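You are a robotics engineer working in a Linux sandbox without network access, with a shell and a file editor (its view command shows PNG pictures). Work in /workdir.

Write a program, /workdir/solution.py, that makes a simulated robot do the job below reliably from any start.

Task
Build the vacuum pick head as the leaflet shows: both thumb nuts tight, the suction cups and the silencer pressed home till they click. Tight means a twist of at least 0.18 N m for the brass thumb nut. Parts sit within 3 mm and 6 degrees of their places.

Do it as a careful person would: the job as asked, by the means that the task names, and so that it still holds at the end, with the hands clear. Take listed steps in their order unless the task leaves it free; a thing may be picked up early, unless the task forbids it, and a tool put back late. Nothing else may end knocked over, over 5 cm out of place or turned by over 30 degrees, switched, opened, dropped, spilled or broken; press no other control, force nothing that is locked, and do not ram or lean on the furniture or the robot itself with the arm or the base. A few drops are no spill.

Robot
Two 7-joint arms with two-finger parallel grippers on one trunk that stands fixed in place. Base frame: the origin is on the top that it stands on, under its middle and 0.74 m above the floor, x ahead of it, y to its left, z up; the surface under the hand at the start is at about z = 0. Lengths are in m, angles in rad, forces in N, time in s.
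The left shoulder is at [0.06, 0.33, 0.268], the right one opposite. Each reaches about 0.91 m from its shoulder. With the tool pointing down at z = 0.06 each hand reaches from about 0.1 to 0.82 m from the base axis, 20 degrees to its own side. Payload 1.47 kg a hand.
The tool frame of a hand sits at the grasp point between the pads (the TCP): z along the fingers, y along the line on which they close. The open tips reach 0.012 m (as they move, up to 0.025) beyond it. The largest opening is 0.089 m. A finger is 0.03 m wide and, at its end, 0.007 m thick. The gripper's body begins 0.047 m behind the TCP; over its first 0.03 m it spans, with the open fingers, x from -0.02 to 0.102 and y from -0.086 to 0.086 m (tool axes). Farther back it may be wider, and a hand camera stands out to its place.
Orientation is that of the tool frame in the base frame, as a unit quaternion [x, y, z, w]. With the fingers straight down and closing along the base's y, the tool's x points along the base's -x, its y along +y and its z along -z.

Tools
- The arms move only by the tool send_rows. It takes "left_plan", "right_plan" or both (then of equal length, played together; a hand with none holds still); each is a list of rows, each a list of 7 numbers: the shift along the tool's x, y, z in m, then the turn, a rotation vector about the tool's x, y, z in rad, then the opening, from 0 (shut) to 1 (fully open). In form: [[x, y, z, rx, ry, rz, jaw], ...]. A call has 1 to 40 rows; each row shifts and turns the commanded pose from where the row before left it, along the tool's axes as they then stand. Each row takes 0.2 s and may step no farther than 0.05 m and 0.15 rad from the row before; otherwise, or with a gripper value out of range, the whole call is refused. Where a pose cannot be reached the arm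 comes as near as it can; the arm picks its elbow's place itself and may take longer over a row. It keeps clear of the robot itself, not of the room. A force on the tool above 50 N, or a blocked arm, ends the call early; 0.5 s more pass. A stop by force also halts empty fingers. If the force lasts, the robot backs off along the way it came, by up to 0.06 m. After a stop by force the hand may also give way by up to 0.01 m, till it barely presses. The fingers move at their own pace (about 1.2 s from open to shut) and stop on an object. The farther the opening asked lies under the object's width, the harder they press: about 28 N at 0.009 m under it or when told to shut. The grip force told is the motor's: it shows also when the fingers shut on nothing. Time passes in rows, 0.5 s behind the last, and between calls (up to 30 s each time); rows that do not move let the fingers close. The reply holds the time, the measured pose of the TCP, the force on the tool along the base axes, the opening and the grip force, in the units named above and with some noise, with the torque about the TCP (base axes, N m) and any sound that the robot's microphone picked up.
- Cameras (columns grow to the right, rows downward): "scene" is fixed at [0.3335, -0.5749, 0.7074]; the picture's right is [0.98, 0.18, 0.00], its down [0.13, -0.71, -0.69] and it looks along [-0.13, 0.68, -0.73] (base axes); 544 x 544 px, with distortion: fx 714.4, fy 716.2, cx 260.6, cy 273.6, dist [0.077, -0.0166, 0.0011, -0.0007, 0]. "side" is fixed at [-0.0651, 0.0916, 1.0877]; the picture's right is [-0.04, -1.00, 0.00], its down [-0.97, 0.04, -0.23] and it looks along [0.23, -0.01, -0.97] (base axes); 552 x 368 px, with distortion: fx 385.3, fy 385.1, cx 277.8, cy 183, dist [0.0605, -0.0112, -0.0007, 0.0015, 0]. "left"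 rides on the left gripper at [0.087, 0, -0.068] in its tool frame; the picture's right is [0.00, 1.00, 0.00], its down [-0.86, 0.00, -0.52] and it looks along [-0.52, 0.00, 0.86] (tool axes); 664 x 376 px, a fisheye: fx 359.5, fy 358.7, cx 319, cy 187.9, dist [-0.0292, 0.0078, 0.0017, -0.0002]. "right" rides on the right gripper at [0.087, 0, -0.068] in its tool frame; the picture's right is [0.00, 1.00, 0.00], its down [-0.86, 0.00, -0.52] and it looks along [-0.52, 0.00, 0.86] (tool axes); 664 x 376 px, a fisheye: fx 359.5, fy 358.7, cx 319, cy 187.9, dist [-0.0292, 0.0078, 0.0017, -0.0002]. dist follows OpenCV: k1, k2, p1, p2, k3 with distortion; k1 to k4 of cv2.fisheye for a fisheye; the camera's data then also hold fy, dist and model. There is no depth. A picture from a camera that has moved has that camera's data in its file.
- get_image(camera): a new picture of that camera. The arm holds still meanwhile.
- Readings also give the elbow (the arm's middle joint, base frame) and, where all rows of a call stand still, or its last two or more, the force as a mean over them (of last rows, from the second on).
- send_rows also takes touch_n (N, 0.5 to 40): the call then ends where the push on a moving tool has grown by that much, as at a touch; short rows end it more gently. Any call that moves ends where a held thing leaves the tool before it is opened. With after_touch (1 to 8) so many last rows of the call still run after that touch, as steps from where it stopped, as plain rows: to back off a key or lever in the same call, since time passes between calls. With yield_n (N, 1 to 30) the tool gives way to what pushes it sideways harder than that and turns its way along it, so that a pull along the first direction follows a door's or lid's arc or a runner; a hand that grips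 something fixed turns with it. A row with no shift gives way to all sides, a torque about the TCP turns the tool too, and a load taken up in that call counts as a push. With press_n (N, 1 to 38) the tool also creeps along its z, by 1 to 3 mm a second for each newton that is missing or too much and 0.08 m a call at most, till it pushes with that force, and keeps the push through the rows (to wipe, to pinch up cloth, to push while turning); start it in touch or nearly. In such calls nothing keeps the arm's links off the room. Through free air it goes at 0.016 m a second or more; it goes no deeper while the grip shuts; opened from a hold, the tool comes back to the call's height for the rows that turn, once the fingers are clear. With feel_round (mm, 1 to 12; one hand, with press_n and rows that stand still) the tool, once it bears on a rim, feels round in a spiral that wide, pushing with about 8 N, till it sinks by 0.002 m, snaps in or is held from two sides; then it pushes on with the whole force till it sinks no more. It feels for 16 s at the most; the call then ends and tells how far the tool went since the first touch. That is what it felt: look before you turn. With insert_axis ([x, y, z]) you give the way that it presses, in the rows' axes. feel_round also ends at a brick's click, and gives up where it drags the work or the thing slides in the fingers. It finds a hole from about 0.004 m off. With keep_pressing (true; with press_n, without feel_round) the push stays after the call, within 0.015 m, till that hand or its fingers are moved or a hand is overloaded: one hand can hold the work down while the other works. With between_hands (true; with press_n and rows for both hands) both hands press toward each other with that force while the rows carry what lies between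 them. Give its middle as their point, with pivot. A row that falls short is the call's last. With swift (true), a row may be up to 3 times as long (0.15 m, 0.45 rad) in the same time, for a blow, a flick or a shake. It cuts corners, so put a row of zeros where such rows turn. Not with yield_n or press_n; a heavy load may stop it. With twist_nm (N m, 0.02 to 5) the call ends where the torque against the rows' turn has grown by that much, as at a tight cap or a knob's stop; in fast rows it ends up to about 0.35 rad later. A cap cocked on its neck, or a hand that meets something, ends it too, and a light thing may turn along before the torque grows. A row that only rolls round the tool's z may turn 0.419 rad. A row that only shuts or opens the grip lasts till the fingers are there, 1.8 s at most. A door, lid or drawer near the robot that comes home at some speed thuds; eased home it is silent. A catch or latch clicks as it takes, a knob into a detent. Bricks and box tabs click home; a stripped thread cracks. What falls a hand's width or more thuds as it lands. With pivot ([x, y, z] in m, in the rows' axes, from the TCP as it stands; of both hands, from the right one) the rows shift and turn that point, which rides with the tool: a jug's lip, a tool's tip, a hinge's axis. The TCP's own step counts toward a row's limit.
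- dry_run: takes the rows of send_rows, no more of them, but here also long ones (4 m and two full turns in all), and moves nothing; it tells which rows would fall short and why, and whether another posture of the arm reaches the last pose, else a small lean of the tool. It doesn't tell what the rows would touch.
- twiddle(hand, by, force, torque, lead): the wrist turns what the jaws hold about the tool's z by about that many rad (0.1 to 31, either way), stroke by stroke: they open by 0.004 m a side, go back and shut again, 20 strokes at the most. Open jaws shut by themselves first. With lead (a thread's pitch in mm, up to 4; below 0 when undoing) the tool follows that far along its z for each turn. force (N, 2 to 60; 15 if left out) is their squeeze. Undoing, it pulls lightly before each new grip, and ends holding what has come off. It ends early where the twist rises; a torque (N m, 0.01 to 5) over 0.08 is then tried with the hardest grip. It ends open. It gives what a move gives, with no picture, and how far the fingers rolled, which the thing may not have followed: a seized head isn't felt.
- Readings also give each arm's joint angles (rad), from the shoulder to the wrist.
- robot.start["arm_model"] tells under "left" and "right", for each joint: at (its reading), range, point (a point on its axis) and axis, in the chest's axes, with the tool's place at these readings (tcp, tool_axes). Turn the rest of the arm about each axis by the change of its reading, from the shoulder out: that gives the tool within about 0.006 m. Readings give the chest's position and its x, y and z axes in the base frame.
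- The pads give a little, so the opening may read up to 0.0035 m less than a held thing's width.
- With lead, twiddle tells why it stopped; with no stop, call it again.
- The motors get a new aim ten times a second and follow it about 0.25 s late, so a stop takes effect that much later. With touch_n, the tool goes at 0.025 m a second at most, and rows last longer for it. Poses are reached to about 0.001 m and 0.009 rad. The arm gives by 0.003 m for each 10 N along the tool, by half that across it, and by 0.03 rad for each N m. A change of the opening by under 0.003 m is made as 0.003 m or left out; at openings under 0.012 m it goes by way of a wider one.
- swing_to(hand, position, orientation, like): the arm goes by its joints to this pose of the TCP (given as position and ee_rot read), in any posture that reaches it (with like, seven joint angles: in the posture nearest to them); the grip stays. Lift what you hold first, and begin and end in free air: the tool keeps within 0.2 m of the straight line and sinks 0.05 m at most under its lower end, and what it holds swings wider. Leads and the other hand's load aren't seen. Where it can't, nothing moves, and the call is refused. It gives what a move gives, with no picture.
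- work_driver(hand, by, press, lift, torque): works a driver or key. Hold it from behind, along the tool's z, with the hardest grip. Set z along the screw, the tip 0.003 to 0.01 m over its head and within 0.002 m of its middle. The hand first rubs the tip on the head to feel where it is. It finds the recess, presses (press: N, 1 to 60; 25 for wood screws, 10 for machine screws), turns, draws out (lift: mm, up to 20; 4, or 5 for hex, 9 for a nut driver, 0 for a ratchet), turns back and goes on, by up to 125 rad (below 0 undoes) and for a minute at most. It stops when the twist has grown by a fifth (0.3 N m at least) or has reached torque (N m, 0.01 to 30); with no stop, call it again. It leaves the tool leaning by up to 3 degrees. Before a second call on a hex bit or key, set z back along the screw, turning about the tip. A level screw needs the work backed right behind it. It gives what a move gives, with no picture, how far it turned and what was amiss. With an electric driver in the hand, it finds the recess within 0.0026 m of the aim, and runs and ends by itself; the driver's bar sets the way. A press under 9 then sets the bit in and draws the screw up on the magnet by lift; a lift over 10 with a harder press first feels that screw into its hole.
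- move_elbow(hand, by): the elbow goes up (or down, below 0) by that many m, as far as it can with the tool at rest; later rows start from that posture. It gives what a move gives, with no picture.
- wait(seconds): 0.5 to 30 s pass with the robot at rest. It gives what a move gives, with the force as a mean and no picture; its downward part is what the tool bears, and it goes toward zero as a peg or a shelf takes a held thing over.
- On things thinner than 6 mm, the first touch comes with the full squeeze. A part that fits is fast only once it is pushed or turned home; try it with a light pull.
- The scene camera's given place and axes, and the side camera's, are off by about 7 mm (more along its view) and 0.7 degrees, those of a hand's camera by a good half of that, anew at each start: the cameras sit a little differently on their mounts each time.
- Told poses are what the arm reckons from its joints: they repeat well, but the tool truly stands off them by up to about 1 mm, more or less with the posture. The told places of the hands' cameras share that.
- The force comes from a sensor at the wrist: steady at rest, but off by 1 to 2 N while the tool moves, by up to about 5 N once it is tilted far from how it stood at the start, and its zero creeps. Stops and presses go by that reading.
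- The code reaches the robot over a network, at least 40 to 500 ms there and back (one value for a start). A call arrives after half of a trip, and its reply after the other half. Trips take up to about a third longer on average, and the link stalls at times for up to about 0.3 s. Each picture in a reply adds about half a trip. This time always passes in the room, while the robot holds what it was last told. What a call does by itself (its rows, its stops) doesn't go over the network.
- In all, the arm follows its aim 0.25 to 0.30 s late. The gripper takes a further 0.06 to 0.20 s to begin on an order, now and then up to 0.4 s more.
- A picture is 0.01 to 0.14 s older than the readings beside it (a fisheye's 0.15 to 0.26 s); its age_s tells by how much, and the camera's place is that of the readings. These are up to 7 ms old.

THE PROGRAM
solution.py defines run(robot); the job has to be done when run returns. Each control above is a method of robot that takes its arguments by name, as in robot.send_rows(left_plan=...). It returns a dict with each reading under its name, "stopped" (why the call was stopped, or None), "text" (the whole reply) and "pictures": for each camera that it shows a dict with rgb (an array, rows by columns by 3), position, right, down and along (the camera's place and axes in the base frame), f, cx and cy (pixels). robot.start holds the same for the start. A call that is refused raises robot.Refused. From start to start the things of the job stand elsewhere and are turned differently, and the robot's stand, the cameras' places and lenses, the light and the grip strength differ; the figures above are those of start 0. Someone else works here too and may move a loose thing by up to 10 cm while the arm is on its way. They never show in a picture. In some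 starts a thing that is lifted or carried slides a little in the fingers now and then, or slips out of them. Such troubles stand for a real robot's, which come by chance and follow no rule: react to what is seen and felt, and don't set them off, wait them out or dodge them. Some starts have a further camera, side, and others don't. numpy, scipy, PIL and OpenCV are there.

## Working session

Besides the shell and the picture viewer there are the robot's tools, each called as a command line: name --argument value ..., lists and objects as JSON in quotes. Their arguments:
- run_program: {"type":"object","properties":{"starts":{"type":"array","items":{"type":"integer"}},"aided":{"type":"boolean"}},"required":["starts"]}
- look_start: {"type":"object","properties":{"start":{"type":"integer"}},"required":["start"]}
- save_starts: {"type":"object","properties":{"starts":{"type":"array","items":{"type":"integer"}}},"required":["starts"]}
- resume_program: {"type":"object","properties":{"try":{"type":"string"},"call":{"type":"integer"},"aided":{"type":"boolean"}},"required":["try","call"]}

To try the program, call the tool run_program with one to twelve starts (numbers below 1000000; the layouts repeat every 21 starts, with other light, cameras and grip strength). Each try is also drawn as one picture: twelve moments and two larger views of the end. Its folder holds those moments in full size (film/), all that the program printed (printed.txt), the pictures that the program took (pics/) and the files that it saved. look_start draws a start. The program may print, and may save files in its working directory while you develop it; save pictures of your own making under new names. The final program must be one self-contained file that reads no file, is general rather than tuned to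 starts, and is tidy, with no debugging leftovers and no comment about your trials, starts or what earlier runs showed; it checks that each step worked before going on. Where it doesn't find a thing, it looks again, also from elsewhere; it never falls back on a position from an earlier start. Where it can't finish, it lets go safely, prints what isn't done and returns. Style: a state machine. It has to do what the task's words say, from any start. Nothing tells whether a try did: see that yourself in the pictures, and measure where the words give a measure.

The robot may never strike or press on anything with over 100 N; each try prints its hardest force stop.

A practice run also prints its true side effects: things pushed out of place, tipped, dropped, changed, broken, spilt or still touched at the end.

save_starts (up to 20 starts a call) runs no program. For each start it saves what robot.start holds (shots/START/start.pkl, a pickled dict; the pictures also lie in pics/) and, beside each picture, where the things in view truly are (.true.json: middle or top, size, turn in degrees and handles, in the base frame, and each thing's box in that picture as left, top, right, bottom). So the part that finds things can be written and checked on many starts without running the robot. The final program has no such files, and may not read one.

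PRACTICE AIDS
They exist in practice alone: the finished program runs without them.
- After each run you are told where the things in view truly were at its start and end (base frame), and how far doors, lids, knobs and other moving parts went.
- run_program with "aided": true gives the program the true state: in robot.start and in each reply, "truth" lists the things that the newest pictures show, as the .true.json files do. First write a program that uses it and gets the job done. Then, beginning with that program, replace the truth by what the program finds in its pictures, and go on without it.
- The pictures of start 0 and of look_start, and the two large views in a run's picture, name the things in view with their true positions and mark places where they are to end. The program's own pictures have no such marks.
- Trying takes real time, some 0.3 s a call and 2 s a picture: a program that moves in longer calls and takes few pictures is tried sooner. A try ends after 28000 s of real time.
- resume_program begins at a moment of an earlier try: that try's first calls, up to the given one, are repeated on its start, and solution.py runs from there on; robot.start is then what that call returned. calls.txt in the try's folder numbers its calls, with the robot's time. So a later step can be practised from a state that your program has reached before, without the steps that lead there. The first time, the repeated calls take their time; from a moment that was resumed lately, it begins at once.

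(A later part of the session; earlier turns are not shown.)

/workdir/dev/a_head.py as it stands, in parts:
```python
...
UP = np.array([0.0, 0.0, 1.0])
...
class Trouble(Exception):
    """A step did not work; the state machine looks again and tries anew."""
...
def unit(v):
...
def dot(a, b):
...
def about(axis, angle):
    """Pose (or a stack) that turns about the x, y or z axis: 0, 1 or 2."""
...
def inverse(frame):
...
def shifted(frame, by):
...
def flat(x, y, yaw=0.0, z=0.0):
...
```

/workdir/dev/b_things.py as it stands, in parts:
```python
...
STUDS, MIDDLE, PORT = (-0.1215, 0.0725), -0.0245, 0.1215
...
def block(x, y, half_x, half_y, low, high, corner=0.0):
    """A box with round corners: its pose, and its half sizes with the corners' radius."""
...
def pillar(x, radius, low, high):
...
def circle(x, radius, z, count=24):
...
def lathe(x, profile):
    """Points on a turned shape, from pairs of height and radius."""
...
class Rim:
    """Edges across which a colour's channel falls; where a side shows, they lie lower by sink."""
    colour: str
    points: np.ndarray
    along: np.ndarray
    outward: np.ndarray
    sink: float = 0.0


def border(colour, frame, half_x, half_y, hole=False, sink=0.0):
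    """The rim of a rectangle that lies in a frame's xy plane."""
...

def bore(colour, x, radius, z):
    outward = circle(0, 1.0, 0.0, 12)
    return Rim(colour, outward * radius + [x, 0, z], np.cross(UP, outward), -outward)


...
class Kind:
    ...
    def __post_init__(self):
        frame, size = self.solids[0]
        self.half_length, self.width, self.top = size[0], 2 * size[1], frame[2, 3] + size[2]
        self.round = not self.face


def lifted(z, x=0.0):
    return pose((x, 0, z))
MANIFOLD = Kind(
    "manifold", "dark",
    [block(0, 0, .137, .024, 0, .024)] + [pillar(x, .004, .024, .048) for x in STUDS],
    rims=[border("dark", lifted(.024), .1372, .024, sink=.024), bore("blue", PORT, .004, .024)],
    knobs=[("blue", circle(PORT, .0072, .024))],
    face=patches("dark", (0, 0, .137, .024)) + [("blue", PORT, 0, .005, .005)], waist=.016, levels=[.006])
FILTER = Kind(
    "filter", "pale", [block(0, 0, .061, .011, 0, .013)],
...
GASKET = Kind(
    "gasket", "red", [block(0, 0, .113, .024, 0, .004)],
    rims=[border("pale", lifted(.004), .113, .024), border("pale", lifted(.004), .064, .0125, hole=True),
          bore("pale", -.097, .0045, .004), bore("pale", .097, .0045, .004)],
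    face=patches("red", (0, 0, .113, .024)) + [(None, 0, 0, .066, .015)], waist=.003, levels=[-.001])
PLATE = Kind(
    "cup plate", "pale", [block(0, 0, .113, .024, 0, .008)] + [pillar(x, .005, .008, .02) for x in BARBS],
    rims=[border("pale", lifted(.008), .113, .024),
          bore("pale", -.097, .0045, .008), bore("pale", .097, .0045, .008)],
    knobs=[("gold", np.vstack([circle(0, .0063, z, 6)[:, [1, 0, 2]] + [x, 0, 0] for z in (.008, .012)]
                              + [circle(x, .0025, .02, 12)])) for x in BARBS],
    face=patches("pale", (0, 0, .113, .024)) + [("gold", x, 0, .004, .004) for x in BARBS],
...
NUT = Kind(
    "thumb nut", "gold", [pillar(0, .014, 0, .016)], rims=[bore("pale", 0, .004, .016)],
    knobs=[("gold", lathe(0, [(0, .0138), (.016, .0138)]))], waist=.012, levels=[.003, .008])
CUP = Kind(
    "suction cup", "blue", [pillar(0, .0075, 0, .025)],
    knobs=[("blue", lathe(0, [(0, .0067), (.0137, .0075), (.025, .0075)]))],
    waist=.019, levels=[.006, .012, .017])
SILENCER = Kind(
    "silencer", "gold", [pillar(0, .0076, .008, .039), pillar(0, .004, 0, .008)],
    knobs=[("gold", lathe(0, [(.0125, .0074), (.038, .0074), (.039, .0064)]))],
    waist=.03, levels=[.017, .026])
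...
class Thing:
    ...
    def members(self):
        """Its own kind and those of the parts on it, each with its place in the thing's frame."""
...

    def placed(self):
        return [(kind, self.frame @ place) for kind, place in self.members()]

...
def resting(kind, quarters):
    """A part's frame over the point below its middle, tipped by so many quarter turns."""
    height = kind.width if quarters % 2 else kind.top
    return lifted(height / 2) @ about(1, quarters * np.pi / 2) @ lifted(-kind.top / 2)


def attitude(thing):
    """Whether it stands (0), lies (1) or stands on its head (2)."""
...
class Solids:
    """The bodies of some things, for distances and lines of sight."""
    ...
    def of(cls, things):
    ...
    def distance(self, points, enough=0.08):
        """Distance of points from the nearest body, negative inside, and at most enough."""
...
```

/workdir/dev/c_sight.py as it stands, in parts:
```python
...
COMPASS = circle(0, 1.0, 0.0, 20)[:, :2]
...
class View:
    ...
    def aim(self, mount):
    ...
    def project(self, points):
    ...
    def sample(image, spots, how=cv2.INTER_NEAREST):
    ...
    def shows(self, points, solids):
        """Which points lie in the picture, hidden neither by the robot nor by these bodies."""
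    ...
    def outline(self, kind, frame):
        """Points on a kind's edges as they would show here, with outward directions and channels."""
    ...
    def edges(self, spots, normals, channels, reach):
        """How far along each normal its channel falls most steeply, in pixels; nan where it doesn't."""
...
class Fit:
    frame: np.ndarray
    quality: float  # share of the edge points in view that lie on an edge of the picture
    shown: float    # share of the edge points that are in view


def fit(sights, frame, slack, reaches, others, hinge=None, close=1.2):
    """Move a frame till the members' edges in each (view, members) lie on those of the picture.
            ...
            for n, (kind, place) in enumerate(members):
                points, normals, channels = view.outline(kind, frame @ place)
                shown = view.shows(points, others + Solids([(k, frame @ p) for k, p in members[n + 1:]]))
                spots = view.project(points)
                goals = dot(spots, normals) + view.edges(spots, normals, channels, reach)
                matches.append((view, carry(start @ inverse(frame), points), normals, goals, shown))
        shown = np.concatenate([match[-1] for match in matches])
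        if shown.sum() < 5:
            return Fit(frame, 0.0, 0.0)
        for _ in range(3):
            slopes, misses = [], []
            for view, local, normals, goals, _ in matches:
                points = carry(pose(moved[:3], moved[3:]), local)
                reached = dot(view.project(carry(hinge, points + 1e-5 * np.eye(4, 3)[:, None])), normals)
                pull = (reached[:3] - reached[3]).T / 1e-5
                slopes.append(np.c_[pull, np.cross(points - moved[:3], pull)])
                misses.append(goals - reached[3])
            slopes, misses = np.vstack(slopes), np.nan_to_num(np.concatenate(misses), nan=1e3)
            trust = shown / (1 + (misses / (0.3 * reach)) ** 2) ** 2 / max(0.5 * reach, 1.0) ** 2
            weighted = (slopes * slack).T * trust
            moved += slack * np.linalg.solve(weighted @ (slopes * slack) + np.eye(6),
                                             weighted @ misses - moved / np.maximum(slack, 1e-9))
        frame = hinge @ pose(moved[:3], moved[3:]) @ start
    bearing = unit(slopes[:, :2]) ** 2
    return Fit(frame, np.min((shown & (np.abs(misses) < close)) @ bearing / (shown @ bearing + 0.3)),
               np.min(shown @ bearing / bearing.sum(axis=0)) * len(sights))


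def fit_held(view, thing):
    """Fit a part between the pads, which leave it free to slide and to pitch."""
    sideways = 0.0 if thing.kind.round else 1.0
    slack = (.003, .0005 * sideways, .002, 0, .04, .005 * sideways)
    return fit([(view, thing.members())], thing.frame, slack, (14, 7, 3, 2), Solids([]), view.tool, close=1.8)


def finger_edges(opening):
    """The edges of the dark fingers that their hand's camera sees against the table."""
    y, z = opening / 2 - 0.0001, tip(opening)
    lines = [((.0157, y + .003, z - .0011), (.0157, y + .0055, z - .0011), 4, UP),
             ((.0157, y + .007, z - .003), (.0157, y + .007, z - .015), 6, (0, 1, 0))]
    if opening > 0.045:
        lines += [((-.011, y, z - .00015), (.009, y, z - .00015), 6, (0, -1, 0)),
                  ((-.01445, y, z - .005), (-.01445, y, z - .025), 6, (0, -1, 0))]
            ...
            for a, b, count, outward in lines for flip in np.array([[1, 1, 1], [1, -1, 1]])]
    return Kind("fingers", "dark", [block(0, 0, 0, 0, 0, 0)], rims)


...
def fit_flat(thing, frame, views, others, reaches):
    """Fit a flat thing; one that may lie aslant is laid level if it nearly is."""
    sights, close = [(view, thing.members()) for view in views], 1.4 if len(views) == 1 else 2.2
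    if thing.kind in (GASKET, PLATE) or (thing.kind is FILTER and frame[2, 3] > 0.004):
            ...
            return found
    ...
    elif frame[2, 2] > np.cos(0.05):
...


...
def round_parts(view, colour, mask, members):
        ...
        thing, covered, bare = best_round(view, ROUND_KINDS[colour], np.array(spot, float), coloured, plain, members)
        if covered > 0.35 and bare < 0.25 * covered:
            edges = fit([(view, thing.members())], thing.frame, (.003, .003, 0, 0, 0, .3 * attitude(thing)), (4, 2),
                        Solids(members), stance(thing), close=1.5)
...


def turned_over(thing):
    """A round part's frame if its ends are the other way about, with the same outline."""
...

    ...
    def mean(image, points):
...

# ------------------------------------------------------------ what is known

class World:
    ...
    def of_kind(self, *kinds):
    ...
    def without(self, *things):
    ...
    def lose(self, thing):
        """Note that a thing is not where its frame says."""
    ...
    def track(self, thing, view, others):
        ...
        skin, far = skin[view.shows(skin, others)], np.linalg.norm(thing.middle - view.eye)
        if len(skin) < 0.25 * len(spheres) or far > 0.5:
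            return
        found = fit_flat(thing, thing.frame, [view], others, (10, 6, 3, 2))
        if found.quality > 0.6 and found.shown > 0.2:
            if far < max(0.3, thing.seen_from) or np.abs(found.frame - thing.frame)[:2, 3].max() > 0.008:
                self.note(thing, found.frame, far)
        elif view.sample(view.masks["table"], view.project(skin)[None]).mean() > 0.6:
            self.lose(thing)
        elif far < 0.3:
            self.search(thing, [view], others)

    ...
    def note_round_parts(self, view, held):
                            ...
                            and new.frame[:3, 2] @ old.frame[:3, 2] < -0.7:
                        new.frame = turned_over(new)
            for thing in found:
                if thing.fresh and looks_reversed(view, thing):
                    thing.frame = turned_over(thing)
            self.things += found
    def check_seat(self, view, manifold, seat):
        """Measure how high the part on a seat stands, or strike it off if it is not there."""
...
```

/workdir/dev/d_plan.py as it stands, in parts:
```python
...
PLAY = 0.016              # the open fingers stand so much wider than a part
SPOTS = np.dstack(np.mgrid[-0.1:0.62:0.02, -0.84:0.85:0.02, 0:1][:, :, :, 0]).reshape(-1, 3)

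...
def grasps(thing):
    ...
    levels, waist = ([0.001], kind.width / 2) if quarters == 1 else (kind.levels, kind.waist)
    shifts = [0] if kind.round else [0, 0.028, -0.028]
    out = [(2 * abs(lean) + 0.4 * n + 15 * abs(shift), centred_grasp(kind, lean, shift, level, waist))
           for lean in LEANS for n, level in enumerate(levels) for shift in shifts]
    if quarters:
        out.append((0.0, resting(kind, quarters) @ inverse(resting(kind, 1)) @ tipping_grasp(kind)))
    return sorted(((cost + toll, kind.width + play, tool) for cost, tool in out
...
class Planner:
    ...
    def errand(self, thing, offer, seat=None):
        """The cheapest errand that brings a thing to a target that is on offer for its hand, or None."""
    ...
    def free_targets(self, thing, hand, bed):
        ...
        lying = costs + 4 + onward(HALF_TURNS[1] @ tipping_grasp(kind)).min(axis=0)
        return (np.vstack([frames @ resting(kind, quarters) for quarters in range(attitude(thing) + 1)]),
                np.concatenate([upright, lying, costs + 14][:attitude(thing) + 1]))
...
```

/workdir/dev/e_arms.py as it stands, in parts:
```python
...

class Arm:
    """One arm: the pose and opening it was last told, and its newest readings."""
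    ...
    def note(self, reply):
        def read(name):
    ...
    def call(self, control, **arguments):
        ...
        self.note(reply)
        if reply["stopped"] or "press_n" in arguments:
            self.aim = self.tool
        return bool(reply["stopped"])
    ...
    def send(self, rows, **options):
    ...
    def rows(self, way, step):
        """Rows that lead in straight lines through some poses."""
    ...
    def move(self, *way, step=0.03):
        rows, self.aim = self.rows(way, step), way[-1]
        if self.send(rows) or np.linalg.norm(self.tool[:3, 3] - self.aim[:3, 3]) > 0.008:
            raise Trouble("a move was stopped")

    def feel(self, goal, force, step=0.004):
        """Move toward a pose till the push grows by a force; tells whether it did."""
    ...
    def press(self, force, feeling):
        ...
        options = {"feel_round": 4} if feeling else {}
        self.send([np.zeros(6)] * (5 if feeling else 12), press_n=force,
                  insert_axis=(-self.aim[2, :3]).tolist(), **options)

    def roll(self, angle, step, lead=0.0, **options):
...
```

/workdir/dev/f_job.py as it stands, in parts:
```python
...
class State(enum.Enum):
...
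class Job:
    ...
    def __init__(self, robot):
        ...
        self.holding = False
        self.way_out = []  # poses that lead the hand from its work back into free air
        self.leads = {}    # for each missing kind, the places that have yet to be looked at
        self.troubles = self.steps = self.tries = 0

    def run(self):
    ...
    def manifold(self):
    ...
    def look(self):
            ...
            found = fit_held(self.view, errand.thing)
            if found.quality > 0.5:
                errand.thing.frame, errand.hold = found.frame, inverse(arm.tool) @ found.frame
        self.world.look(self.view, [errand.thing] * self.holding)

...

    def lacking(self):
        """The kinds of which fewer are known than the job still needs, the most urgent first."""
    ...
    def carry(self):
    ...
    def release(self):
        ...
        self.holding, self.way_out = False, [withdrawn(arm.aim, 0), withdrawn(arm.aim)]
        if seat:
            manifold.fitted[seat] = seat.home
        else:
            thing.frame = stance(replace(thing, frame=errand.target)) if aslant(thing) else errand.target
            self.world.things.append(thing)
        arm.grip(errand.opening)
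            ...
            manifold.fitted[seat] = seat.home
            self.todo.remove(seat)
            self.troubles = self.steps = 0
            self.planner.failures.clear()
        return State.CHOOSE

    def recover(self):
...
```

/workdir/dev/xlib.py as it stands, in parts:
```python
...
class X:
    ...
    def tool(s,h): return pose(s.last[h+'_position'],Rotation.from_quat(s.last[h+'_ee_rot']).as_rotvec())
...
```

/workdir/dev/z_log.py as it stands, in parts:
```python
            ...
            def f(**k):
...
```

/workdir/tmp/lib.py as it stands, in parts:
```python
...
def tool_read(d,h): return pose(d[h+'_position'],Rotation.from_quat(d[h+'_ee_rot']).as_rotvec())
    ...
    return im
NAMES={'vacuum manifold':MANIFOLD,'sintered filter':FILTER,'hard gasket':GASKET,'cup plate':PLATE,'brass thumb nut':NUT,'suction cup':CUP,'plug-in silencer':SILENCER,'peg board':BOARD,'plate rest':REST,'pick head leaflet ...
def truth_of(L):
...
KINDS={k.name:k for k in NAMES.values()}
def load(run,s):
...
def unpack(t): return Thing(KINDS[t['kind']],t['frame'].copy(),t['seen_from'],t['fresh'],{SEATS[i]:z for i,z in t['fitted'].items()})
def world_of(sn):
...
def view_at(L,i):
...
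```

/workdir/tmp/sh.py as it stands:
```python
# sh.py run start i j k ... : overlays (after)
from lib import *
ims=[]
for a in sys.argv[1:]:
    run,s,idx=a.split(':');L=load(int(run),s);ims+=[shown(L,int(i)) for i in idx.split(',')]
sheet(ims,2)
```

```bash
cd /workdir/tmp; export OMP_NUM_THREADS=1; cat > t32.py <<'E'
from lib import *
LL={s:load(11,s) for s in (10,0,11,8)}
def resid(v,k,F):
    p,nn,c=v.outline(k,F);sh=v.shows(p,Solids([]));e=v.edges(v.project(p),nn,c,3);e=np.where(sh,e,np.nan);return e
for z0 in (0,.004,.005,.006,.007):
  for r in (.0138,.0135):
    NUT.knobs=[("gold",lathe(0,[(z0,r),(.016,r)]))];out=[];E=[]
    for s,L in LL.items():
        for i,l in enumerate(L):
            sn=l['before']
            if sn and sn['held'] and sn['held']['kind']=='thumb nut':
                v=view_at(L,i);t=unpack(sn['held']);t.frame=v.tool@sn['hold'];f=fit_held(v,t);d=(inverse(v.tool)@f.frame)[:3,3]-sn['hold'][:3,3]
                e=resid(v,NUT,f.frame);E.append(e);out.append(f"{f.quality:.2f}{(d*1e3).round(1)[[0,2]].tolist()}")
    E=np.array(E);print(z0,r,f"{np.nanmean(np.abs(E)):.2f} bore {np.nanmean(E[:,:12]):+.2f} out {np.nanmean(E[:,12:]):+.2f}",*out)
E
python t32.py; cd ..; python tmp/tr.py 11 0 262 290 s | cut -c1-220
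```

```text
0 0.0138 0.44 bore -0.32 out -0.33 0.67[0.2, -0.2] 0.67[0.7, -0.1] 0.64[0.3, -0.4] 0.66[0.6, -0.3] 0.66[0.2, -0.3] 0.51[0.1, -0.2] 0.67[0.8, -0.3] 0.60[1.4, -0.1]
0 0.0135 0.43 bore -0.27 out +0.09 0.67[1.0, -1.0] 0.68[0.5, -0.1] 0.64[0.2, -0.5] 0.68[0.6, -0.3] 0.66[0.3, -0.3] 0.51[0.2, -0.5] 0.67[1.4, -1.0] 0.60[1.4, -0.2]
0.004 0.0138 0.60 bore -0.36 out -0.50 0.83[-0.5, 0.3] 0.84[0.7, -0.1] 0.86[-0.4, 0.2] 0.84[0.1, 0.0] 0.78[0.1, -0.3] 0.82[-1.0, 0.6] 0.82[0.6, -0.1] 0.77[1.4, -0.1]
0.004 0.0135 0.56 bore -0.31 out +0.23 0.74[0.2, -0.4] 0.84[1.3, -0.7] 0.90[-0.4, 0.0] 0.91[0.4, -0.2] 0.84[-0.7, 0.5] 0.80[-0.4, 0.1] 0.73[0.1, 0.1] 0.81[0.7, 0.4]
0.005 0.0138 0.42 bore -0.31 out +0.01 0.84[0.7, -0.5] 0.84[1.3, -0.5] 0.98[-0.3, 0.1] 0.84[0.7, -0.3] 0.84[0.2, -0.4] 0.80[-0.1, -0.1] 0.84[0.6, -0.2] 0.89[1.9, -0.5]
0.005 0.0135 0.44 bore -0.23 out +0.44 0.84[1.3, -1.2] 0.80[2.4, -1.5] 0.90[0.4, -0.6] 0.80[1.3, -0.9] 0.84[0.8, -0.7] 0.88[0.6, -0.8] 0.78[1.2, -0.9] 0.87[1.5, -0.3]
0.006 0.0138 0.52 bore -0.28 out +0.51 0.82[1.3, -0.9] 0.77[1.5, -0.7] 0.98[1.1, -1.0] 0.82[1.5, -0.8] 0.84[0.7, -0.7] 0.73[0.1, -0.3] 0.84[1.6, -1.0] 0.89[2.1, -0.7]
0.006 0.0135 0.64 bore -0.21 out +0.96 0.76[1.7, -1.5] 0.65[1.3, -0.7] 0.90[1.0, -1.1] 0.72[1.6, -1.1] 0.84[1.6, -1.4] 0.73[0.7, -0.9] 0.84[2.0, -1.6] 0.76[2.4, -1.0]
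0.007 0.0138 0.65 bore -0.29 out +0.87 0.74[1.1, -0.8] 0.68[1.3, -0.5] 0.74[0.8, -0.8] 0.65[0.6, -0.1] 0.76[0.4, -0.5] 0.60[0.1, -0.2] 0.72[1.5, -0.9] 0.65[1.9, -0.5]
0.007 0.0135 0.67 bore -0.25 out +1.11 0.59[0.7, -0.8] 0.65[1.2, -0.6] 0.68[0.4, -0.6] 0.65[1.2, -0.8] 0.65[0.7, -0.6] 0.61[0.2, -0.5] 0.64[1.2, -0.9] 0.61[1.6, -0.4]
263.7 rows l 5 {press_n: 8,feel_round: 4} [0.3377 0.1990 .0745] [-0.3,-0.1,0.3] .01 .0277  stopped in row 5 (left hand): it sank and bears again,or is held from two sides; the commanded pose is now th {the left tool went
266.6 rows l 11 {twist_nm: 0.12} [0.3391 0.1989 .0735] [2.9,1.7,-1.0] .03 .0277 
268.6 rows l 1 [0.3377 0.2002 .0733] [0.1,.0,0.2] .01 .037 
272.1 rows l 14 [0.3377 0.1999 .0733] [.0,.0,0.1] .01 .037 
273.4 rows l 1 [0.3376 0.2001 .0730] [-0.2,0.3,.0] .02 .0281 
277.2 rows l 14 {twist_nm: 0.12} [0.3361 0.2002 .0718] [-3.2,-0.2,1.6] .03 .0277 
278.5 rows l 1 [0.3372 0.2002 .0720] [-0.1,0.2,0.1] .01 .037 
281.9 rows l 13 [0.3370 0.2001 .0722] [-0.3,0.1,0.3] .01 .037 
283.2 rows l 1 [0.3369 0.2001 .0725] [-0.6,-0.6,0.4] .0 .0277 
287.1 rows l 14 {twist_nm: 0.12} [0.3371 0.1999 .0712] [-1.3,0.1,3.3] .03 .0277 
288.2 rows l 1 [0.3371 0.2002 .0699] [.0,-0.1,0.6] .01 .037 
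```

```bash
cd /workdir/tmp; export OMP_NUM_THREADS=1; cat > t33.py <<'E'
# held part: prior hold / fitted hold against truth, in the tool frame (mm)
from lib import *
for a in sys.argv[2:]:
    L=load(int(sys.argv[1]),a);o=[]
    for i,l in enumerate(L):
        sn=l['before']
        if not(sn and sn['held'] and l['truth'] and l.get('after') and l['after']['held']): continue
        k=KINDS[sn['held']['kind']];T=tool_read(l['read'],l['cam'])
        c=[t for t in l['truth'] if NAMES.get(t['name']) is k]
        if not c: continue
        def err(h):
            F=T@h;t=min(c,key=lambda t:np.linalg.norm(F[:3,3]-t['centre']));m=carry(F,(0,0,{MANIFOLD:.024,PLATE:.01}.get(k,k.top/2)))
            return (T[:3,:3].T@(t['centre']-m)*1e3).round(1).tolist(),round(t['tilt']-np.degrees(np.arccos(F[2,2])))
        b,tb=err(sn['hold']);f,tf=err(l['after']['hold'])
        o.append(f"{i}{k.name[:3]}{b}{tb or ''}>{[f[0],f[2]]}{tf or ''}".replace(' ',''))
    print(a,*o)
E
python t33.py 11 10 0 11 8
```

```text
10 10man[0.2,-0.2,-0.0]>[0.2,-0.0] 13fil[0.5,0.6,-0.4]1>[0.7,-0.8]1 14fil[0.7,0.5,-0.8]1>[0.8,-0.8]1 15fil[0.4,-0.3,-1.2]>[0.4,-1.2] 16fil[0.4,-0.3,-1.2]>[0.4,-1.2] 17fil[0.9,0.3,-0.7]1>[0.8,-0.5]1 20fil[0.2,0.0,0.1]>[-0.1,-0.6] 23gas[-0.2,-1.2,-0.2]>[-0.0,-0.4] 26cup[-0.0,-0.6,-0.5]>[-0.1,-0.5] 29thu[0.3,0.0,0.1]>[-0.1,0.3]-1 32thu[1.3,0.5,-0.3]>[0.5,-0.2] 35suc[0.8,1.1,-0.0]1>[0.7,-0.2]1 38suc[1.0,0.6,0.6]1>[1.5,0.0]1 41suc[0.9,0.4,-0.3]>[1.6,-0.0] 44suc[0.8,0.4,-0.5]>[0.8,0.1] 47suc[0.2,0.5,-0.8]>[1.4,-1.4]-1 50sil[-0.1,0.1,-0.2]>[0.2,-0.0]
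0 13man[2.9,0.0,10.8]20>[2.9,10.8]20 16fil[0.9,0.1,-0.0]>[0.8,-0.8]-1 19gas[0.3,0.4,-0.1]>[1.0,-1.2] 22cup[1.5,-0.2,-2.9]1>[1.6,-1.7]1 24cup[0.1,1.2,3.0]>[-0.1,-1.1]-1 27thu[-0.7,0.8,-0.3]>[-1.0,0.1]
11 9man[1.8,-0.2,15.5]24>[1.8,15.5]24 12fil[0.3,-0.2,-0.7]>[0.2,-1.1] 13fil[0.8,0.2,-0.6]>[0.8,-0.7] 16gas[0.6,0.5,0.3]>[0.6,0.1] 19cup[0.0,-0.6,0.1]>[0.7,-0.2] 22thu[1.3,0.5,0.2]1>[0.6,0.5] 23thu[-0.5,0.2,0.0]1>[-0.7,0.4]1 26suc[0.7,0.1,0.5]>[1.2,-0.8] 29thu[0.1,0.1,-0.0]>[-0.1,0.3]-1 32thu[0.9,-0.1,-0.1]>[0.1,0.2]-1 35suc[0.5,-0.2,-0.2]1>[0.9,-0.1]1 38suc[-0.1,-0.5,-0.6]1>[0.8,-0.6]1 41suc[-0.1,-0.5,-0.2]>[0.5,-0.4] 44suc[0.1,0.4,-0.2]1>[0.8,-0.4] 47suc[-0.7,0.0,0.1]1>[0.2,-0.5]1 50sil[0.2,0.0,-0.3]>[-0.7,-0.0] 51sil[-0.1,0.2,0.4]>[-0.3,0.8] 52sil[-0.3,-0.7,0.4]>[-0.3,0.2]
8 13man[3.4,0.5,11.0]20>[3.4,11.0]20 16fil[0.5,0.5,-0.5]>[1.0,-1.1] 20gas[0.2,0.3,2.2]>[-0.6,0.2]-1 23cup[1.8,0.3,-0.2]>[1.3,-0.7]-1 26thu[1.2,0.3,0.4]>[-0.4,0.5]-1
```

```bash
cd /workdir; export OMP_NUM_THREADS=1; python tmp/tr.py 11 0 76 106 t | cut -c1-200; python tmp/tr.py 11 11 52 84 st| cut -c1-200; python tmp/tr.py 11 10 60 100 st| cut -c1-200; cd tmp; python sh.py 11:0:13,14 11:11:9,10
```

```text
80.9 swing_to l 0 [0.2954 0.5010 0.2453] [0.4,-0.1,-0.2] [.04,.07,.01] .064 
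83.7 swing_to l 0 [-0.1845 0.6210 0.3998] [0.1,-0.2,-0.1] [.03,.02,.01] .064 
86.6 swing_to r 0 [0.2106 -0.6527 0.3674] [.0,0.1,0.1] [-.01,.0,.0] .0884 
88.7 swing_to r 0 [0.3894 -0.3297 0.3300] [0.2,0.3,0.1] [-.03,.03,.0] .0884 
91.1 swing_to r 0 [0.1582 0.2065 0.1130] [0.1,0.2,.0] [-.02,.02,.0] .0884 
92.3 rows r 1 [0.1585 0.2064 0.1132] [0.1,0.2,-0.2] [-.03,.02,.0] .0644 
93.5 picture 12
93.5 CHOOSE
93.5 errand right manifold att 0 -> aside cost 0.9 open .064 lean 0 [0.1600 0.2066 .0279] [0.2400 0.1400 .0000] cpu 0.9
93.5 GRASP
96.9 rows r 4 [0.1592 0.2068 .0477] [0.1,0.1,.0] [-.02,.0,.0] .0644 
99.6 rows r 6 {touch_n: 4} [0.1600 0.2066 .0283] [0.2,0.1,0.1] [-.01,.02,.01] .0644 
101.8 rows r 1 [0.1599 0.2065 .0282] [-0.1,.0,0.6] [-.09,.03,.01] .0479 
103.3 rows r 4 [0.1618 0.2047 0.1121] [3.0,0.6,-8.2] [-0.33,-0.2,-0.36] .0479 
103.3 CARRY
105.0 swing_to r 0 [0.2535 .0600 0.1135] [.0,0.6,-6.6] [-0.17,0.14,.01] .0479 
60.3 rows l 1 [0.1596 0.1917 0.1147] [0.1,0.3,0.1] [-.07,.03,-.01] .0643 
61.5 picture 8
61.5 errand left manifold att 0 -> aside cost 2.4 open .064 lean -15 [0.1601 0.2019 .0308] [0.3800 -0.1000 .0000] cpu 1.0
64.7 rows l 4 [0.1599 0.1973 .0497] [-0.5,0.6,.0] [-0.1,-.05,-.02] .064 
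66.3 rows l 5 {touch_n: 4} [0.1600 0.2022 .0317] [-0.1,0.4,.0] [-.09,.0,-.01] .0643 
68.4 rows l 1 [0.1599 0.2024 .0314] [0.2,-0.6,0.4] [0.19,-.08,0.15] .048 
69.8 rows l 4 [0.1604 0.1929 0.1110] [3.6,1.1,-8.2] [-0.4,-0.31,-0.55] .048 
75.4 picture 9
78.1 rows l 7 [0.3963 -.0720 .0389] [0.9,0.4,-4.0] [-0.18,.03,0.13] .048 
79.6 rows l 6 {touch_n: 3} [0.3961 -.0719 .0358] [0.2,0.3,-3.1] [.03,-0.11,0.1] .048  TOUCH4 
80.9 rows l 1 [0.3956 -.0723 .0358] [-0.1,.0,0.1] [.02,-.02,.01] .0637 
82.3 rows l 4 [0.4008 -.0637 0.1199] [-0.5,-0.2,0.1] [.05,-.06,.02] .0637 
83.5 picture 10
83.5 errand right filter att 0 -> filter in its pocket cost 4.3 open .038 lean 0 [.0287 0.1601 .0305] [0.3672 -0.1215 .0143] cpu 1.5
69.3 rows l 1 [0.2395 -0.2336 0.1132] [0.3,-0.3,0.2] [.05,.05,.0] .0643 
70.7 picture 8
70.7 errand left manifold att 0 -> aside cost 1.4 open .064 lean -0 [0.2401 -0.2334 .0278] [0.3000 -0.2200 .0000] cpu 0.9
78.1 picture 9
78.1 errand left manifold att 0 -> aside cost 0.3 open .064 lean 0 [0.2399 -0.2347 .0278] [0.3000 -0.2200 .0000] cpu 0.7
81.8 rows l 4 [0.2401 -0.2345 .0481] [0.4,-0.2,0.3] [.04,.05,.0] .0643 
83.9 rows l 6 {touch_n: 4} [0.2398 -0.2343 .0278] [0.1,.0,0.2] [.01,.02,.0] .0643 
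86.1 rows l 1 [0.2394 -0.2343 .0281] [-0.1,-0.5,1.3] [0.52,.05,.09] .048 
88.0 rows l 4 [0.2401 -0.2343 0.1121] [.0,-0.2,-6.5] [.02,.0,.0] .048 
90.7 picture 10
94.3 rows l 7 [0.2995 -0.2200 .0364] [0.1,-0.2,-6.5] [.02,.01,.0] .048 
96.6 rows l 6 {touch_n: 3} [0.3000 -0.2200 .0282] [0.3,-0.5,-5.7] [-.02,.0,.0] .048  TOUCH6 
98.1 rows l 1 [0.2999 -0.2199 .0284] [.0,-0.1,-0.1] [.02,.0,.01] .0636 
99.8 rows l 4 [0.2996 -0.2195 0.1128] [0.3,.0,-0.4] [.02,.04,.0] .0636 
```

View /workdir/tmp/m.png

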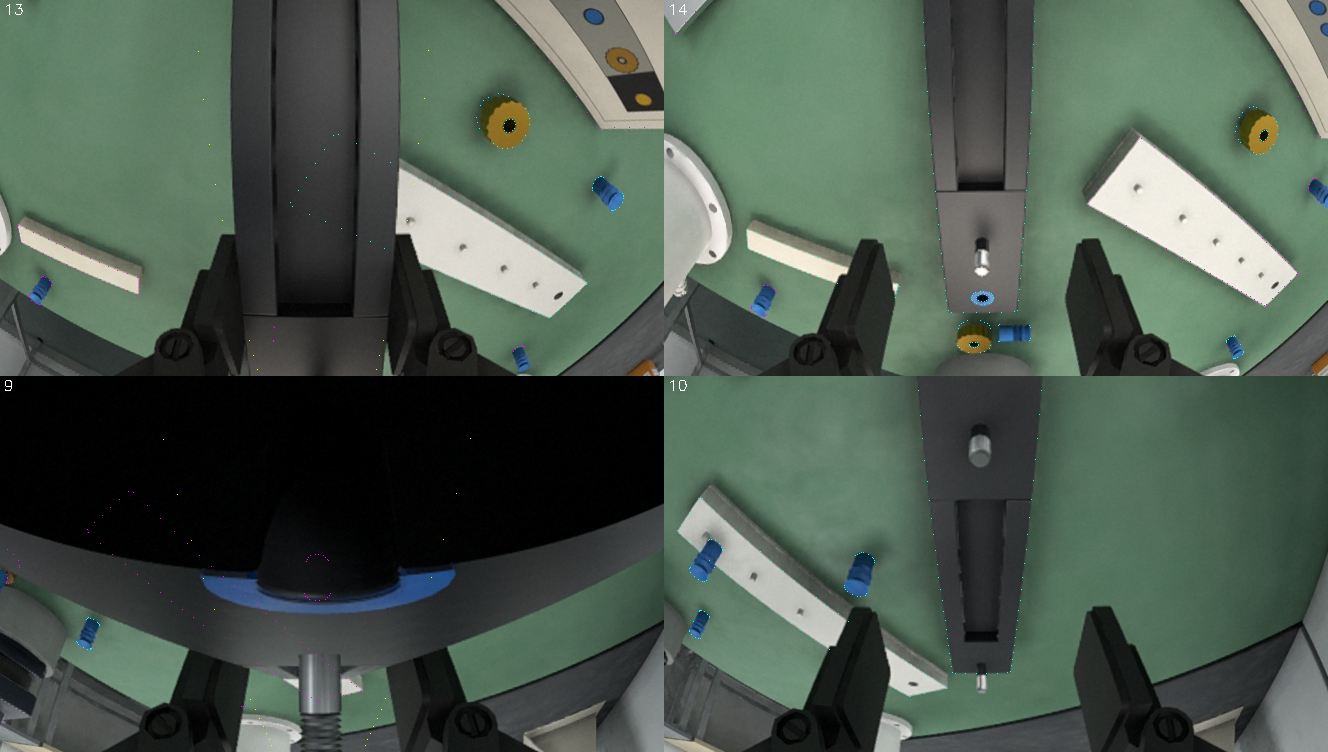

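```bash
cd /workdir/tmp; export OMP_NUM_THREADS=1
cat > t34.py <<'E'
from lib import *
POCKET=Kind("p","dark",[block(0,0,0,0,0,0)],rims=[border("pale",lifted(.024,MIDDLE),.062,.012,hole=True)])
STUD=Kind("s","pale",[block(0,0,0,0,0,0)],knobs=[("pale",lathe(x,[(.0365,.004),(.047,.004),(.048,.003)])) for x in STUDS])
R={'pe':[],'ps':[],'s':[]}
for s in (10,0,11,8,16):
    L=load(11,s)
    for i,l in enumerate(L):
        if not l.get('after'): continue
        w=world_of(l['after']);m=(w.of_kind(MANIFOLD) or [None])[0]
        if not m or len(m.fitted)>1: continue
        v=view_at(L,i)
        if np.linalg.norm(v.eye-m.middle)>.33: continue
        oth=Solids.of(w.without(m)+([unpack(l['after']['held'])] if l['after']['held'] else []))
        f=fit_flat(m,m.frame,[v],oth,(6,3,2));o=f"{s}:{i} q{f.quality:.2f} sh{f.shown:.2f}"
        for k in (POCKET,STUD):
            if k is POCKET and m.fitted: continue
            p,nn,c=v.outline(k,f.frame);sh=v.shows(p,oth);e=v.edges(v.project(p),nn,c,3)
            for nm,sl in ((('ps',slice(0,30)),('pe',slice(30,40))) if k is POCKET else (('s',slice(0,20)),('s',slice(20,40)))):
                ee=e[sl][sh[sl]]
                if len(ee): o+=f" {nm}{len(ee)}:{np.mean(np.abs(np.nan_to_num(ee,nan=9))<1.4):.1f}({np.nanmedian(ee) if np.isfinite(ee).any() else 9:+.1f})";R[nm]+=[e[sl]*np.where(sh[sl],1,np.nan)] if f.shown>.2 else []
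        if i%2==0: print(o)
for k in R: print(k,np.round(np.nanmedian(R[k],0),1).tolist())
E
python t34.py 2>/dev/null
```

```text
10:8 q0.95 sh0.22 ps30:0.8(+0.5) pe10:0.5(+0.9) s20:0.7(-0.2) s20:0.4(-0.9)
10:14 q0.00 sh0.00 ps30:0.6(+0.1) pe10:0.6(+0.6) s20:1.0(-0.0)
10:16 q0.00 sh0.00 ps30:0.7(-0.1) pe10:1.0(+0.5) s20:0.8(-0.2)
10:18 q0.00 sh0.00 ps28:0.7(-0.3) pe5:1.0(-0.5) s20:0.9(-0.1)
10:20 q0.85 sh0.24 ps30:0.6(+0.1) pe10:0.7(+0.5) s20:0.2(-1.4) s10:0.3(+1.4)
0:8 q0.48 sh0.22 ps30:0.8(+0.3) pe10:0.6(+1.1) s20:0.6(-1.0) s20:0.3(-0.4)
0:10 q0.00 sh0.00 ps30:0.6(+1.3) pe10:0.8(-0.1) s20:0.2(-0.7)
0:12 q0.96 sh0.77 ps22:0.8(+0.1) pe5:1.0(-0.5) s20:1.0(+0.1)
0:14 q0.74 sh0.77 ps22:0.8(-1.1) pe5:1.0(-0.7) s20:0.7(-0.3)
0:16 q0.71 sh0.72 ps30:0.7(-0.4) pe10:1.0(-0.0) s20:0.7(-0.2)
11:8 q0.63 sh0.22 ps30:0.7(+1.0) pe10:0.8(+0.2) s20:0.7(-0.5) s20:1.0(-0.2)
11:10 q0.79 sh0.22 ps30:0.7(+0.9) pe10:1.0(+0.0) s20:0.8(+0.0) s20:0.5(-1.0)
11:12 q0.47 sh0.15 ps30:0.7(-0.6) pe10:0.5(+0.3) s20:1.0(+0.3)
11:14 q0.85 sh0.83 s20:1.0(+0.1)
11:16 q0.95 sh0.24
8:8 q0.48 sh0.22 ps30:0.6(+0.9) pe10:0.9(+0.5) s20:0.9(-0.2) s20:1.0(-0.0)
8:10 q0.00 sh0.00 ps30:0.9(+0.3) pe10:1.0(+0.6) s4:0.2(+2.0) s20:0.6(-0.6)
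8:12 q0.85 sh0.77 ps22:0.9(+0.1) pe5:1.0(-0.5) s20:0.8(-0.0)
8:14 q0.96 sh0.77 ps22:0.9(-0.9) pe5:1.0(-0.5) s20:0.6(-0.1)
8:16 q0.70 sh0.64 ps30:0.9(-0.5) pe10:0.5(+1.0) s20:0.8(+0.3)
8:20 q0.68 sh0.33 s9:0.8(+0.2)
pe [-0.6, -0.5, -0.5, -0.5, -0.4, 0.4, 0.5, 0.5, 0.5, 0.4]
ps [-0.1, 0.7, 0.5, 1.0, 0.1, -0.1, -0.1, -0.1, -0.1, -0.1, -0.2, -0.2, -0.3, -0.0, -0.0, 0.2, 0.4, 0.4, 0.1, 0.3, -0.1, 0.2, -0.1, 0.7, 0.4, -0.3, 0.1, 0.1, -0.3, 0.1]
s [0.2, -0.1, -0.7, -1.0, -1.0, -0.6, -0.4, 0.2, 0.9, 1.4, 1.4, 0.8, 0.4, 0.0, -0.3, -0.9, -0.9, -0.7, -0.1, 0.3]
```

```bash
cd /workdir; python - <<'E'
import re
def sub(p,a,b,n=1):
    s=open(p).read();assert s.count(a)>=1,(p,a);open(p,'w').write(s.replace(a,b) if n==0 else s.replace(a,b,n))
B='dev/b_things.py';C='dev/c_sight.py';D='dev/d_plan.py';E='dev/e_arms.py';F='dev/f_job.py'
# ---- things
sub(B,'''    sink: float = 0.0

''','''    sink: float = 0.0
    side: float = 0.0  # 1 if it shows only from above, -1 if only from below

''')
sub(B,'''def bore(colour, x, radius, z):
    outward = circle(0, 1.0, 0.0, 12)
    return Rim(colour, outward * radius + [x, 0, z], np.cross(UP, outward), -outward)''','''def bore(colour, x, radius, z, side=1):
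    outward = circle(0, 1.0, 0.0, 12)
    return Rim(colour, outward * radius + [x, 0, z], np.cross(UP, outward), -outward, side=side)''')
sub(B,'''        frame, size = self.solids[0]
        self.half_length, self.width, self.top = size[0], 2 * size[1], frame[2, 3] + size[2]
        self.round = not self.face
''','''        self.round = not self.face
        for frame, size in self.solids[:1]:
            self.half_length, self.width, self.top = size[0], 2 * size[1], frame[2, 3] + size[2]
''')
sub(B,'''FILTER = Kind(''','''BARE_POCKET = Kind("pocket", "dark", [], rims=[border("pale", lifted(.024, MIDDLE), .062, .012, hole=True)])
BARE_STUDS = Kind("studs", "pale", [],
                  knobs=[("pale", lathe(x, [(.036, .0038), (.047, .0038), (.048, .003)])) for x in STUDS])
FILTER = Kind(''')
sub(B,"circle(0, .0063, z, 6)","circle(0, .006, z, 6)")
sub(B,"[circle(x, .0025, .02, 12)]","[circle(x, .0023, .02, 12)]")
sub(B,'''    "thumb nut", "gold", [pillar(0, .014, 0, .016)], rims=[bore("pale", 0, .004, .016)],
    knobs=[("gold", lathe(0, [(0, .0138), (.016, .0138)]))], waist=.012, levels=[.003, .008])''','''    "thumb nut", "gold", [pillar(0, .014, 0, .016)],
    rims=[bore("pale", 0, .004, .016), bore("pale", 0, .004, 0, side=-1)],
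    knobs=[("gold", lathe(0, [(.005, .0138), (.016, .0138)]))], waist=.012, levels=[.003, .008])''')
sub(B,'''    def placed(self):''','''    def features(self):
        """The members whose edges show in pictures."""
        kinds = {seat.kind for seat in self.fitted}
        bare = [kind for kind, cover in ((BARE_POCKET, FILTER), (BARE_STUDS, GASKET))
                if self.kind is MANIFOLD and cover not in kinds]
        own, *parts = self.members()
        return ([own] + [(kind, np.eye(4)) for kind in bare]
                + [(kind, place) for kind, place in parts if PLATE not in kinds or kind not in (FILTER, GASKET)])

    def placed(self):''')
sub(B,'''    height = kind.width if quarters % 2 else kind.top
    return lifted(height / 2) @ about(1, quarters * np.pi / 2) @ lifted(-kind.top / 2)''','''    tipped = about(1, quarters * np.pi / 2)
    return lifted(np.abs(tipped[2, :3]) @ (kind.width, 0, kind.top) / 2) @ tipped @ lifted(-kind.top / 2)''')
# ---- sight
sub(C,'''        out = []
        for rim in kind.rims:
            shown = dot(carry(inverse(frame), self.eye) - rim.points, rim.outward) > 0
''','''        out, eye = [], carry(inverse(frame), self.eye)
        for rim in kind.rims:
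            if rim.side * unit(eye - rim.points[0])[2] < 0.3 * abs(rim.side) and kind.knobs:
                continue
            shown = dot(eye - rim.points, rim.outward) > 0
''')
sub(C,'''    shown: float    # share of the edge points that are in view
''','''    shown: float    # share of the edge points that are in view
    count: float    # and their number
''')
sub(C,"return Fit(frame, 0.0, 0.0)","return Fit(frame, 0.0, 0.0, 0.0)")
sub(C,'''np.min(shown @ bearing / bearing.sum(axis=0)) * len(sights))''','''np.min(shown @ bearing / bearing.sum(axis=0)) * len(sights), np.min(shown @ bearing))''')
sub(C,'''    return fit([(view, thing.members())], thing.frame, slack, (14, 7, 3, 2), Solids([]), view.tool, close=1.8)''','''    return fit([(view, thing.features())], thing.frame, slack, (14, 7, 3, 2), Solids([]), view.tool, close=1.8)''')
sub(C,'''return Kind("fingers", "dark", [block(0, 0, 0, 0, 0, 0)], rims)''','''return Kind("fingers", "dark", [], rims)''')
sub(C,'''[(view, thing.members()) for view in views], 1.4 if len(views) == 1 else 2.2''','''[(view, thing.features()) for view in views], 1.7 if len(views) == 1 else 2.2''')
sub(C,'''        if len(skin) < 0.25 * len(spheres) or far > 0.5:
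            return
        found = fit_flat(thing, thing.frame, [view], others, (10, 6, 3, 2))
        if found.quality > 0.6 and found.shown > 0.2:
            if far < max(0.3, thing.seen_from) or np.abs(found.frame - thing.frame)[:2, 3].max() > 0.008:
                self.note(thing, found.frame, far)
        elif view.sample(view.masks["table"], view.project(skin)[None]).mean() > 0.6:
            self.lose(thing)
        elif far < 0.3:
''','''        if len(skin) < 0.08 * len(spheres) or far > 0.5:
            return
        found = fit_flat(thing, thing.frame, [view], others, (10, 6, 3, 2))
        if found.quality < 0.7 and far < 0.3:
            found = max([found] + [fit_flat(thing, thing.frame @ flat(*step), [view], others, (7, 3, 2))
                                   for step in 0.006 * COMPASS[::3]], key=lambda found: found.quality)
        if found.quality > 0.6 and found.count > 4:
            if far < max(0.3, thing.seen_from) or distance(found.frame, thing.frame) > 0.012 * far:
                self.note(thing, found.frame, far)
        elif len(skin) < 0.25 * len(spheres):
            return
        elif view.sample(view.masks["table"], view.project(skin)[None]).mean() > 0.6:
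            self.lose(thing)
        elif far < 0.3:
''')
sub(C,'''        if covered > 0.35 and bare < 0.25 * covered:
''','''        if covered > 0.35 and bare < (0.5 if thing.kind is NUT else 0.25) * covered:
            thing.frame = turned_over(view, thing) if looks_reversed(view, thing) else thing.frame
''')
s=open(C).read();a=s.index('def turned_over(thing)');b=s.index('# ------------------------------------------------------------ what is known')
s=s[:a]+'''def turned_over(view, thing):
    """A round part's frame if its ends are the other way about, with the same outline in a view."""
    middle = thing.kind.knobs[0][1][:, 2]
    middle = (middle.min() + middle.max()) / 2
    turned = Thing(thing.kind, thing.frame @ lifted(middle) @ about(0, np.pi) @ lifted(-middle))
    ray = thing.middle - view.eye
    return shifted(turned.frame, ray * (thing.middle[2] - turned.middle[2]) / min(ray[2], -0.02))


def looks_reversed(view, thing):
    """Whether a near view shows a cup's socket, a nut's washer or a silencer's stem at the other end."""
    def mean(image, frame, radius, z):
        spots = view.project(carry(frame, circle(0, radius, z)))
        return view.sample(image, spots[None], cv2.INTER_LINEAR)[0].astype(float).mean(axis=0)

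    kind, frames = thing.kind, (thing.frame, turned_over(view, thing))
    facing = unit(view.eye - thing.middle) @ thing.frame[:3, 2]
    if np.linalg.norm(thing.middle - view.eye) > (0.4 if kind is NUT else 0.3):
        return False
    if kind is SILENCER or abs(facing) < 0.4:
        here, there = (mean(view.masks["table"], frame, .002, .002 if kind is NUT else .005) for frame in frames)
        return kind is not CUP and attitude(thing) == 1 and here > there + 0.3
    foot_first = frames[int(facing > 0)]
    if kind is CUP:
        shade = mean(view.rgb, foot_first, .001, 0)[2] / mean(view.rgb, foot_first, .005, 0)[2]
        return shade < 0.7 if facing > 0 else shade > 0.9
    washer, wheel = (np.log(mean(view.rgb, foot_first, *ring) + 0.05) @ (1, 0, -1) for ring in ((.006, 0), (.011, .005)))
    return washer < 0.4 * wheel if facing > 0 else washer > 0.7 * wheel


'''+s[b:]
s=s.replace("new.frame = turned_over(new)","new.frame = turned_over(view, new)").replace("thing.frame = turned_over(thing)","thing.frame = turned_over(view, thing)")
open(C,'w').write(s)
# ---- plan
sub(D,'''    shifts = [0] if kind.round else [0, 0.028, -0.028]
''','''    levels = levels[:1] if quarters else levels
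    shifts = [0, 0.028, -0.028] if kind in (FILTER, GASKET) else [0, 0.012, -0.012] if kind is PLATE else [0]
''')
sub(D,"    if quarters:\n        out.append((0.0","    if quarters == 1 or (quarters and kind is not NUT):\n        out.append((0.0")
sub(D,'''        return (np.vstack([frames @ resting(kind, quarters) for quarters in range(attitude(thing) + 1)]),''','''        tips = (0, NUT_TIP if kind is NUT and attitude(thing) == 2 else 1, 2)
        return (np.vstack([frames @ resting(kind, quarters) for quarters in tips[:attitude(thing) + 1]]),''')
sub(D,'''SPOTS = np.dstack''','''NUT_TIP = 7 / 6           # quarter turns from upright at which an overturned nut drops onto its rim
SPOTS = np.dstack''')
# ---- arms
sub(E,'''        rows, self.aim = self.rows(way, step), way[-1]
        if self.send(rows) or np.linalg.norm(self.tool[:3, 3] - self.aim[:3, 3]) > 0.008:
            raise Trouble("a move was stopped")
''','''        rows, self.aim = self.rows(way, step), way[-1]
        if self.send(rows) or distance(self.tool, self.aim) > 0.008:
            self.aim = self.tool
            raise Trouble("a move was cut short")
''')
sub(E,'''        if reply["stopped"] or "press_n" in arguments:
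''','''        if reply["stopped"]:
''')
sub(E,'''        self.send([np.zeros(6)] * (5 if feeling else 12), press_n=force,
                  insert_axis=(-self.aim[2, :3]).tolist(), **options)
''','''        if not self.send([np.zeros(6)] * (5 if feeling else 12), press_n=force,
                         insert_axis=(-self.aim[2, :3]).tolist(), **options):
            self.aim = shifted(self.tool, -GIVE * self.force[2] * UP)
            self.move(self.tool)
''')
sub(E,'''class Arm:''','''GIVE = 0.0003  # how far the arm yields to each newton


class Arm:''')
# ---- job
sub(F,'''            if found.quality > 0.5:
                errand''','''            if found.quality > 0.5 and np.abs(inverse(errand.thing.frame) @ found.frame - np.eye(4))[:3].max(axis=0) \\
                    @ (errand.thing.kind.half_length, 0, 0, 1) > 0.0015:
                errand''')
sub(F,"self.world.look(self.view, [errand.thing] * self.holding)","self.world.look(self.view, [errand.thing] if self.holding else [])")
sub(F,'''        if seat:
            manifold.fitted[seat] = seat.home
        else:''','''        if seat:
            manifold.fitted[seat], manifold.seen_from = seat.home, 1.0
            if seat.kind.round:
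                self.tick_off(seat)
        else:''')
sub(F,'''        if seat:
            self.world.check_seat(self.view, manifold, seat)''','''        if seat in self.todo:
            self.world.check_seat(self.view, manifold, seat)''')
sub(F,'''            self.todo.remove(seat)
            self.troubles = self.steps = 0
            self.planner.failures.clear()
        return State.CHOOSE
''','''            self.tick_off(seat)
        return State.CHOOSE
''')
sub(F,'''    def lacking(self):''','''    def tick_off(self, seat):
        self.todo.remove(seat)
        self.troubles = self.steps = 0
        self.planner.failures.clear()

    def lacking(self):''')
E
grep -n "found.quality > 0.5 and np.abs" -B5 -A4 dev/f_job.py
```

```text
68-        arm, errand = self.arm, self.errand
69-        self.view = View(*self.snapshot(arm), arm.mount, arm.tint)
70-        if self.holding:
71-            errand.thing.frame = arm.tool @ errand.hold
72-            found = fit_held(self.view, errand.thing)
73:            if found.quality > 0.5 and np.abs(inverse(errand.thing.frame) @ found.frame - np.eye(4))[:3].max(axis=0) \
74-                    @ (errand.thing.kind.half_length, 0, 0, 1) > 0.0015:
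75-                errand.thing.frame, errand.hold = found.frame, inverse(arm.tool) @ found.frame
76-        self.world.look(self.view, [errand.thing] if self.holding else [])
77-
```

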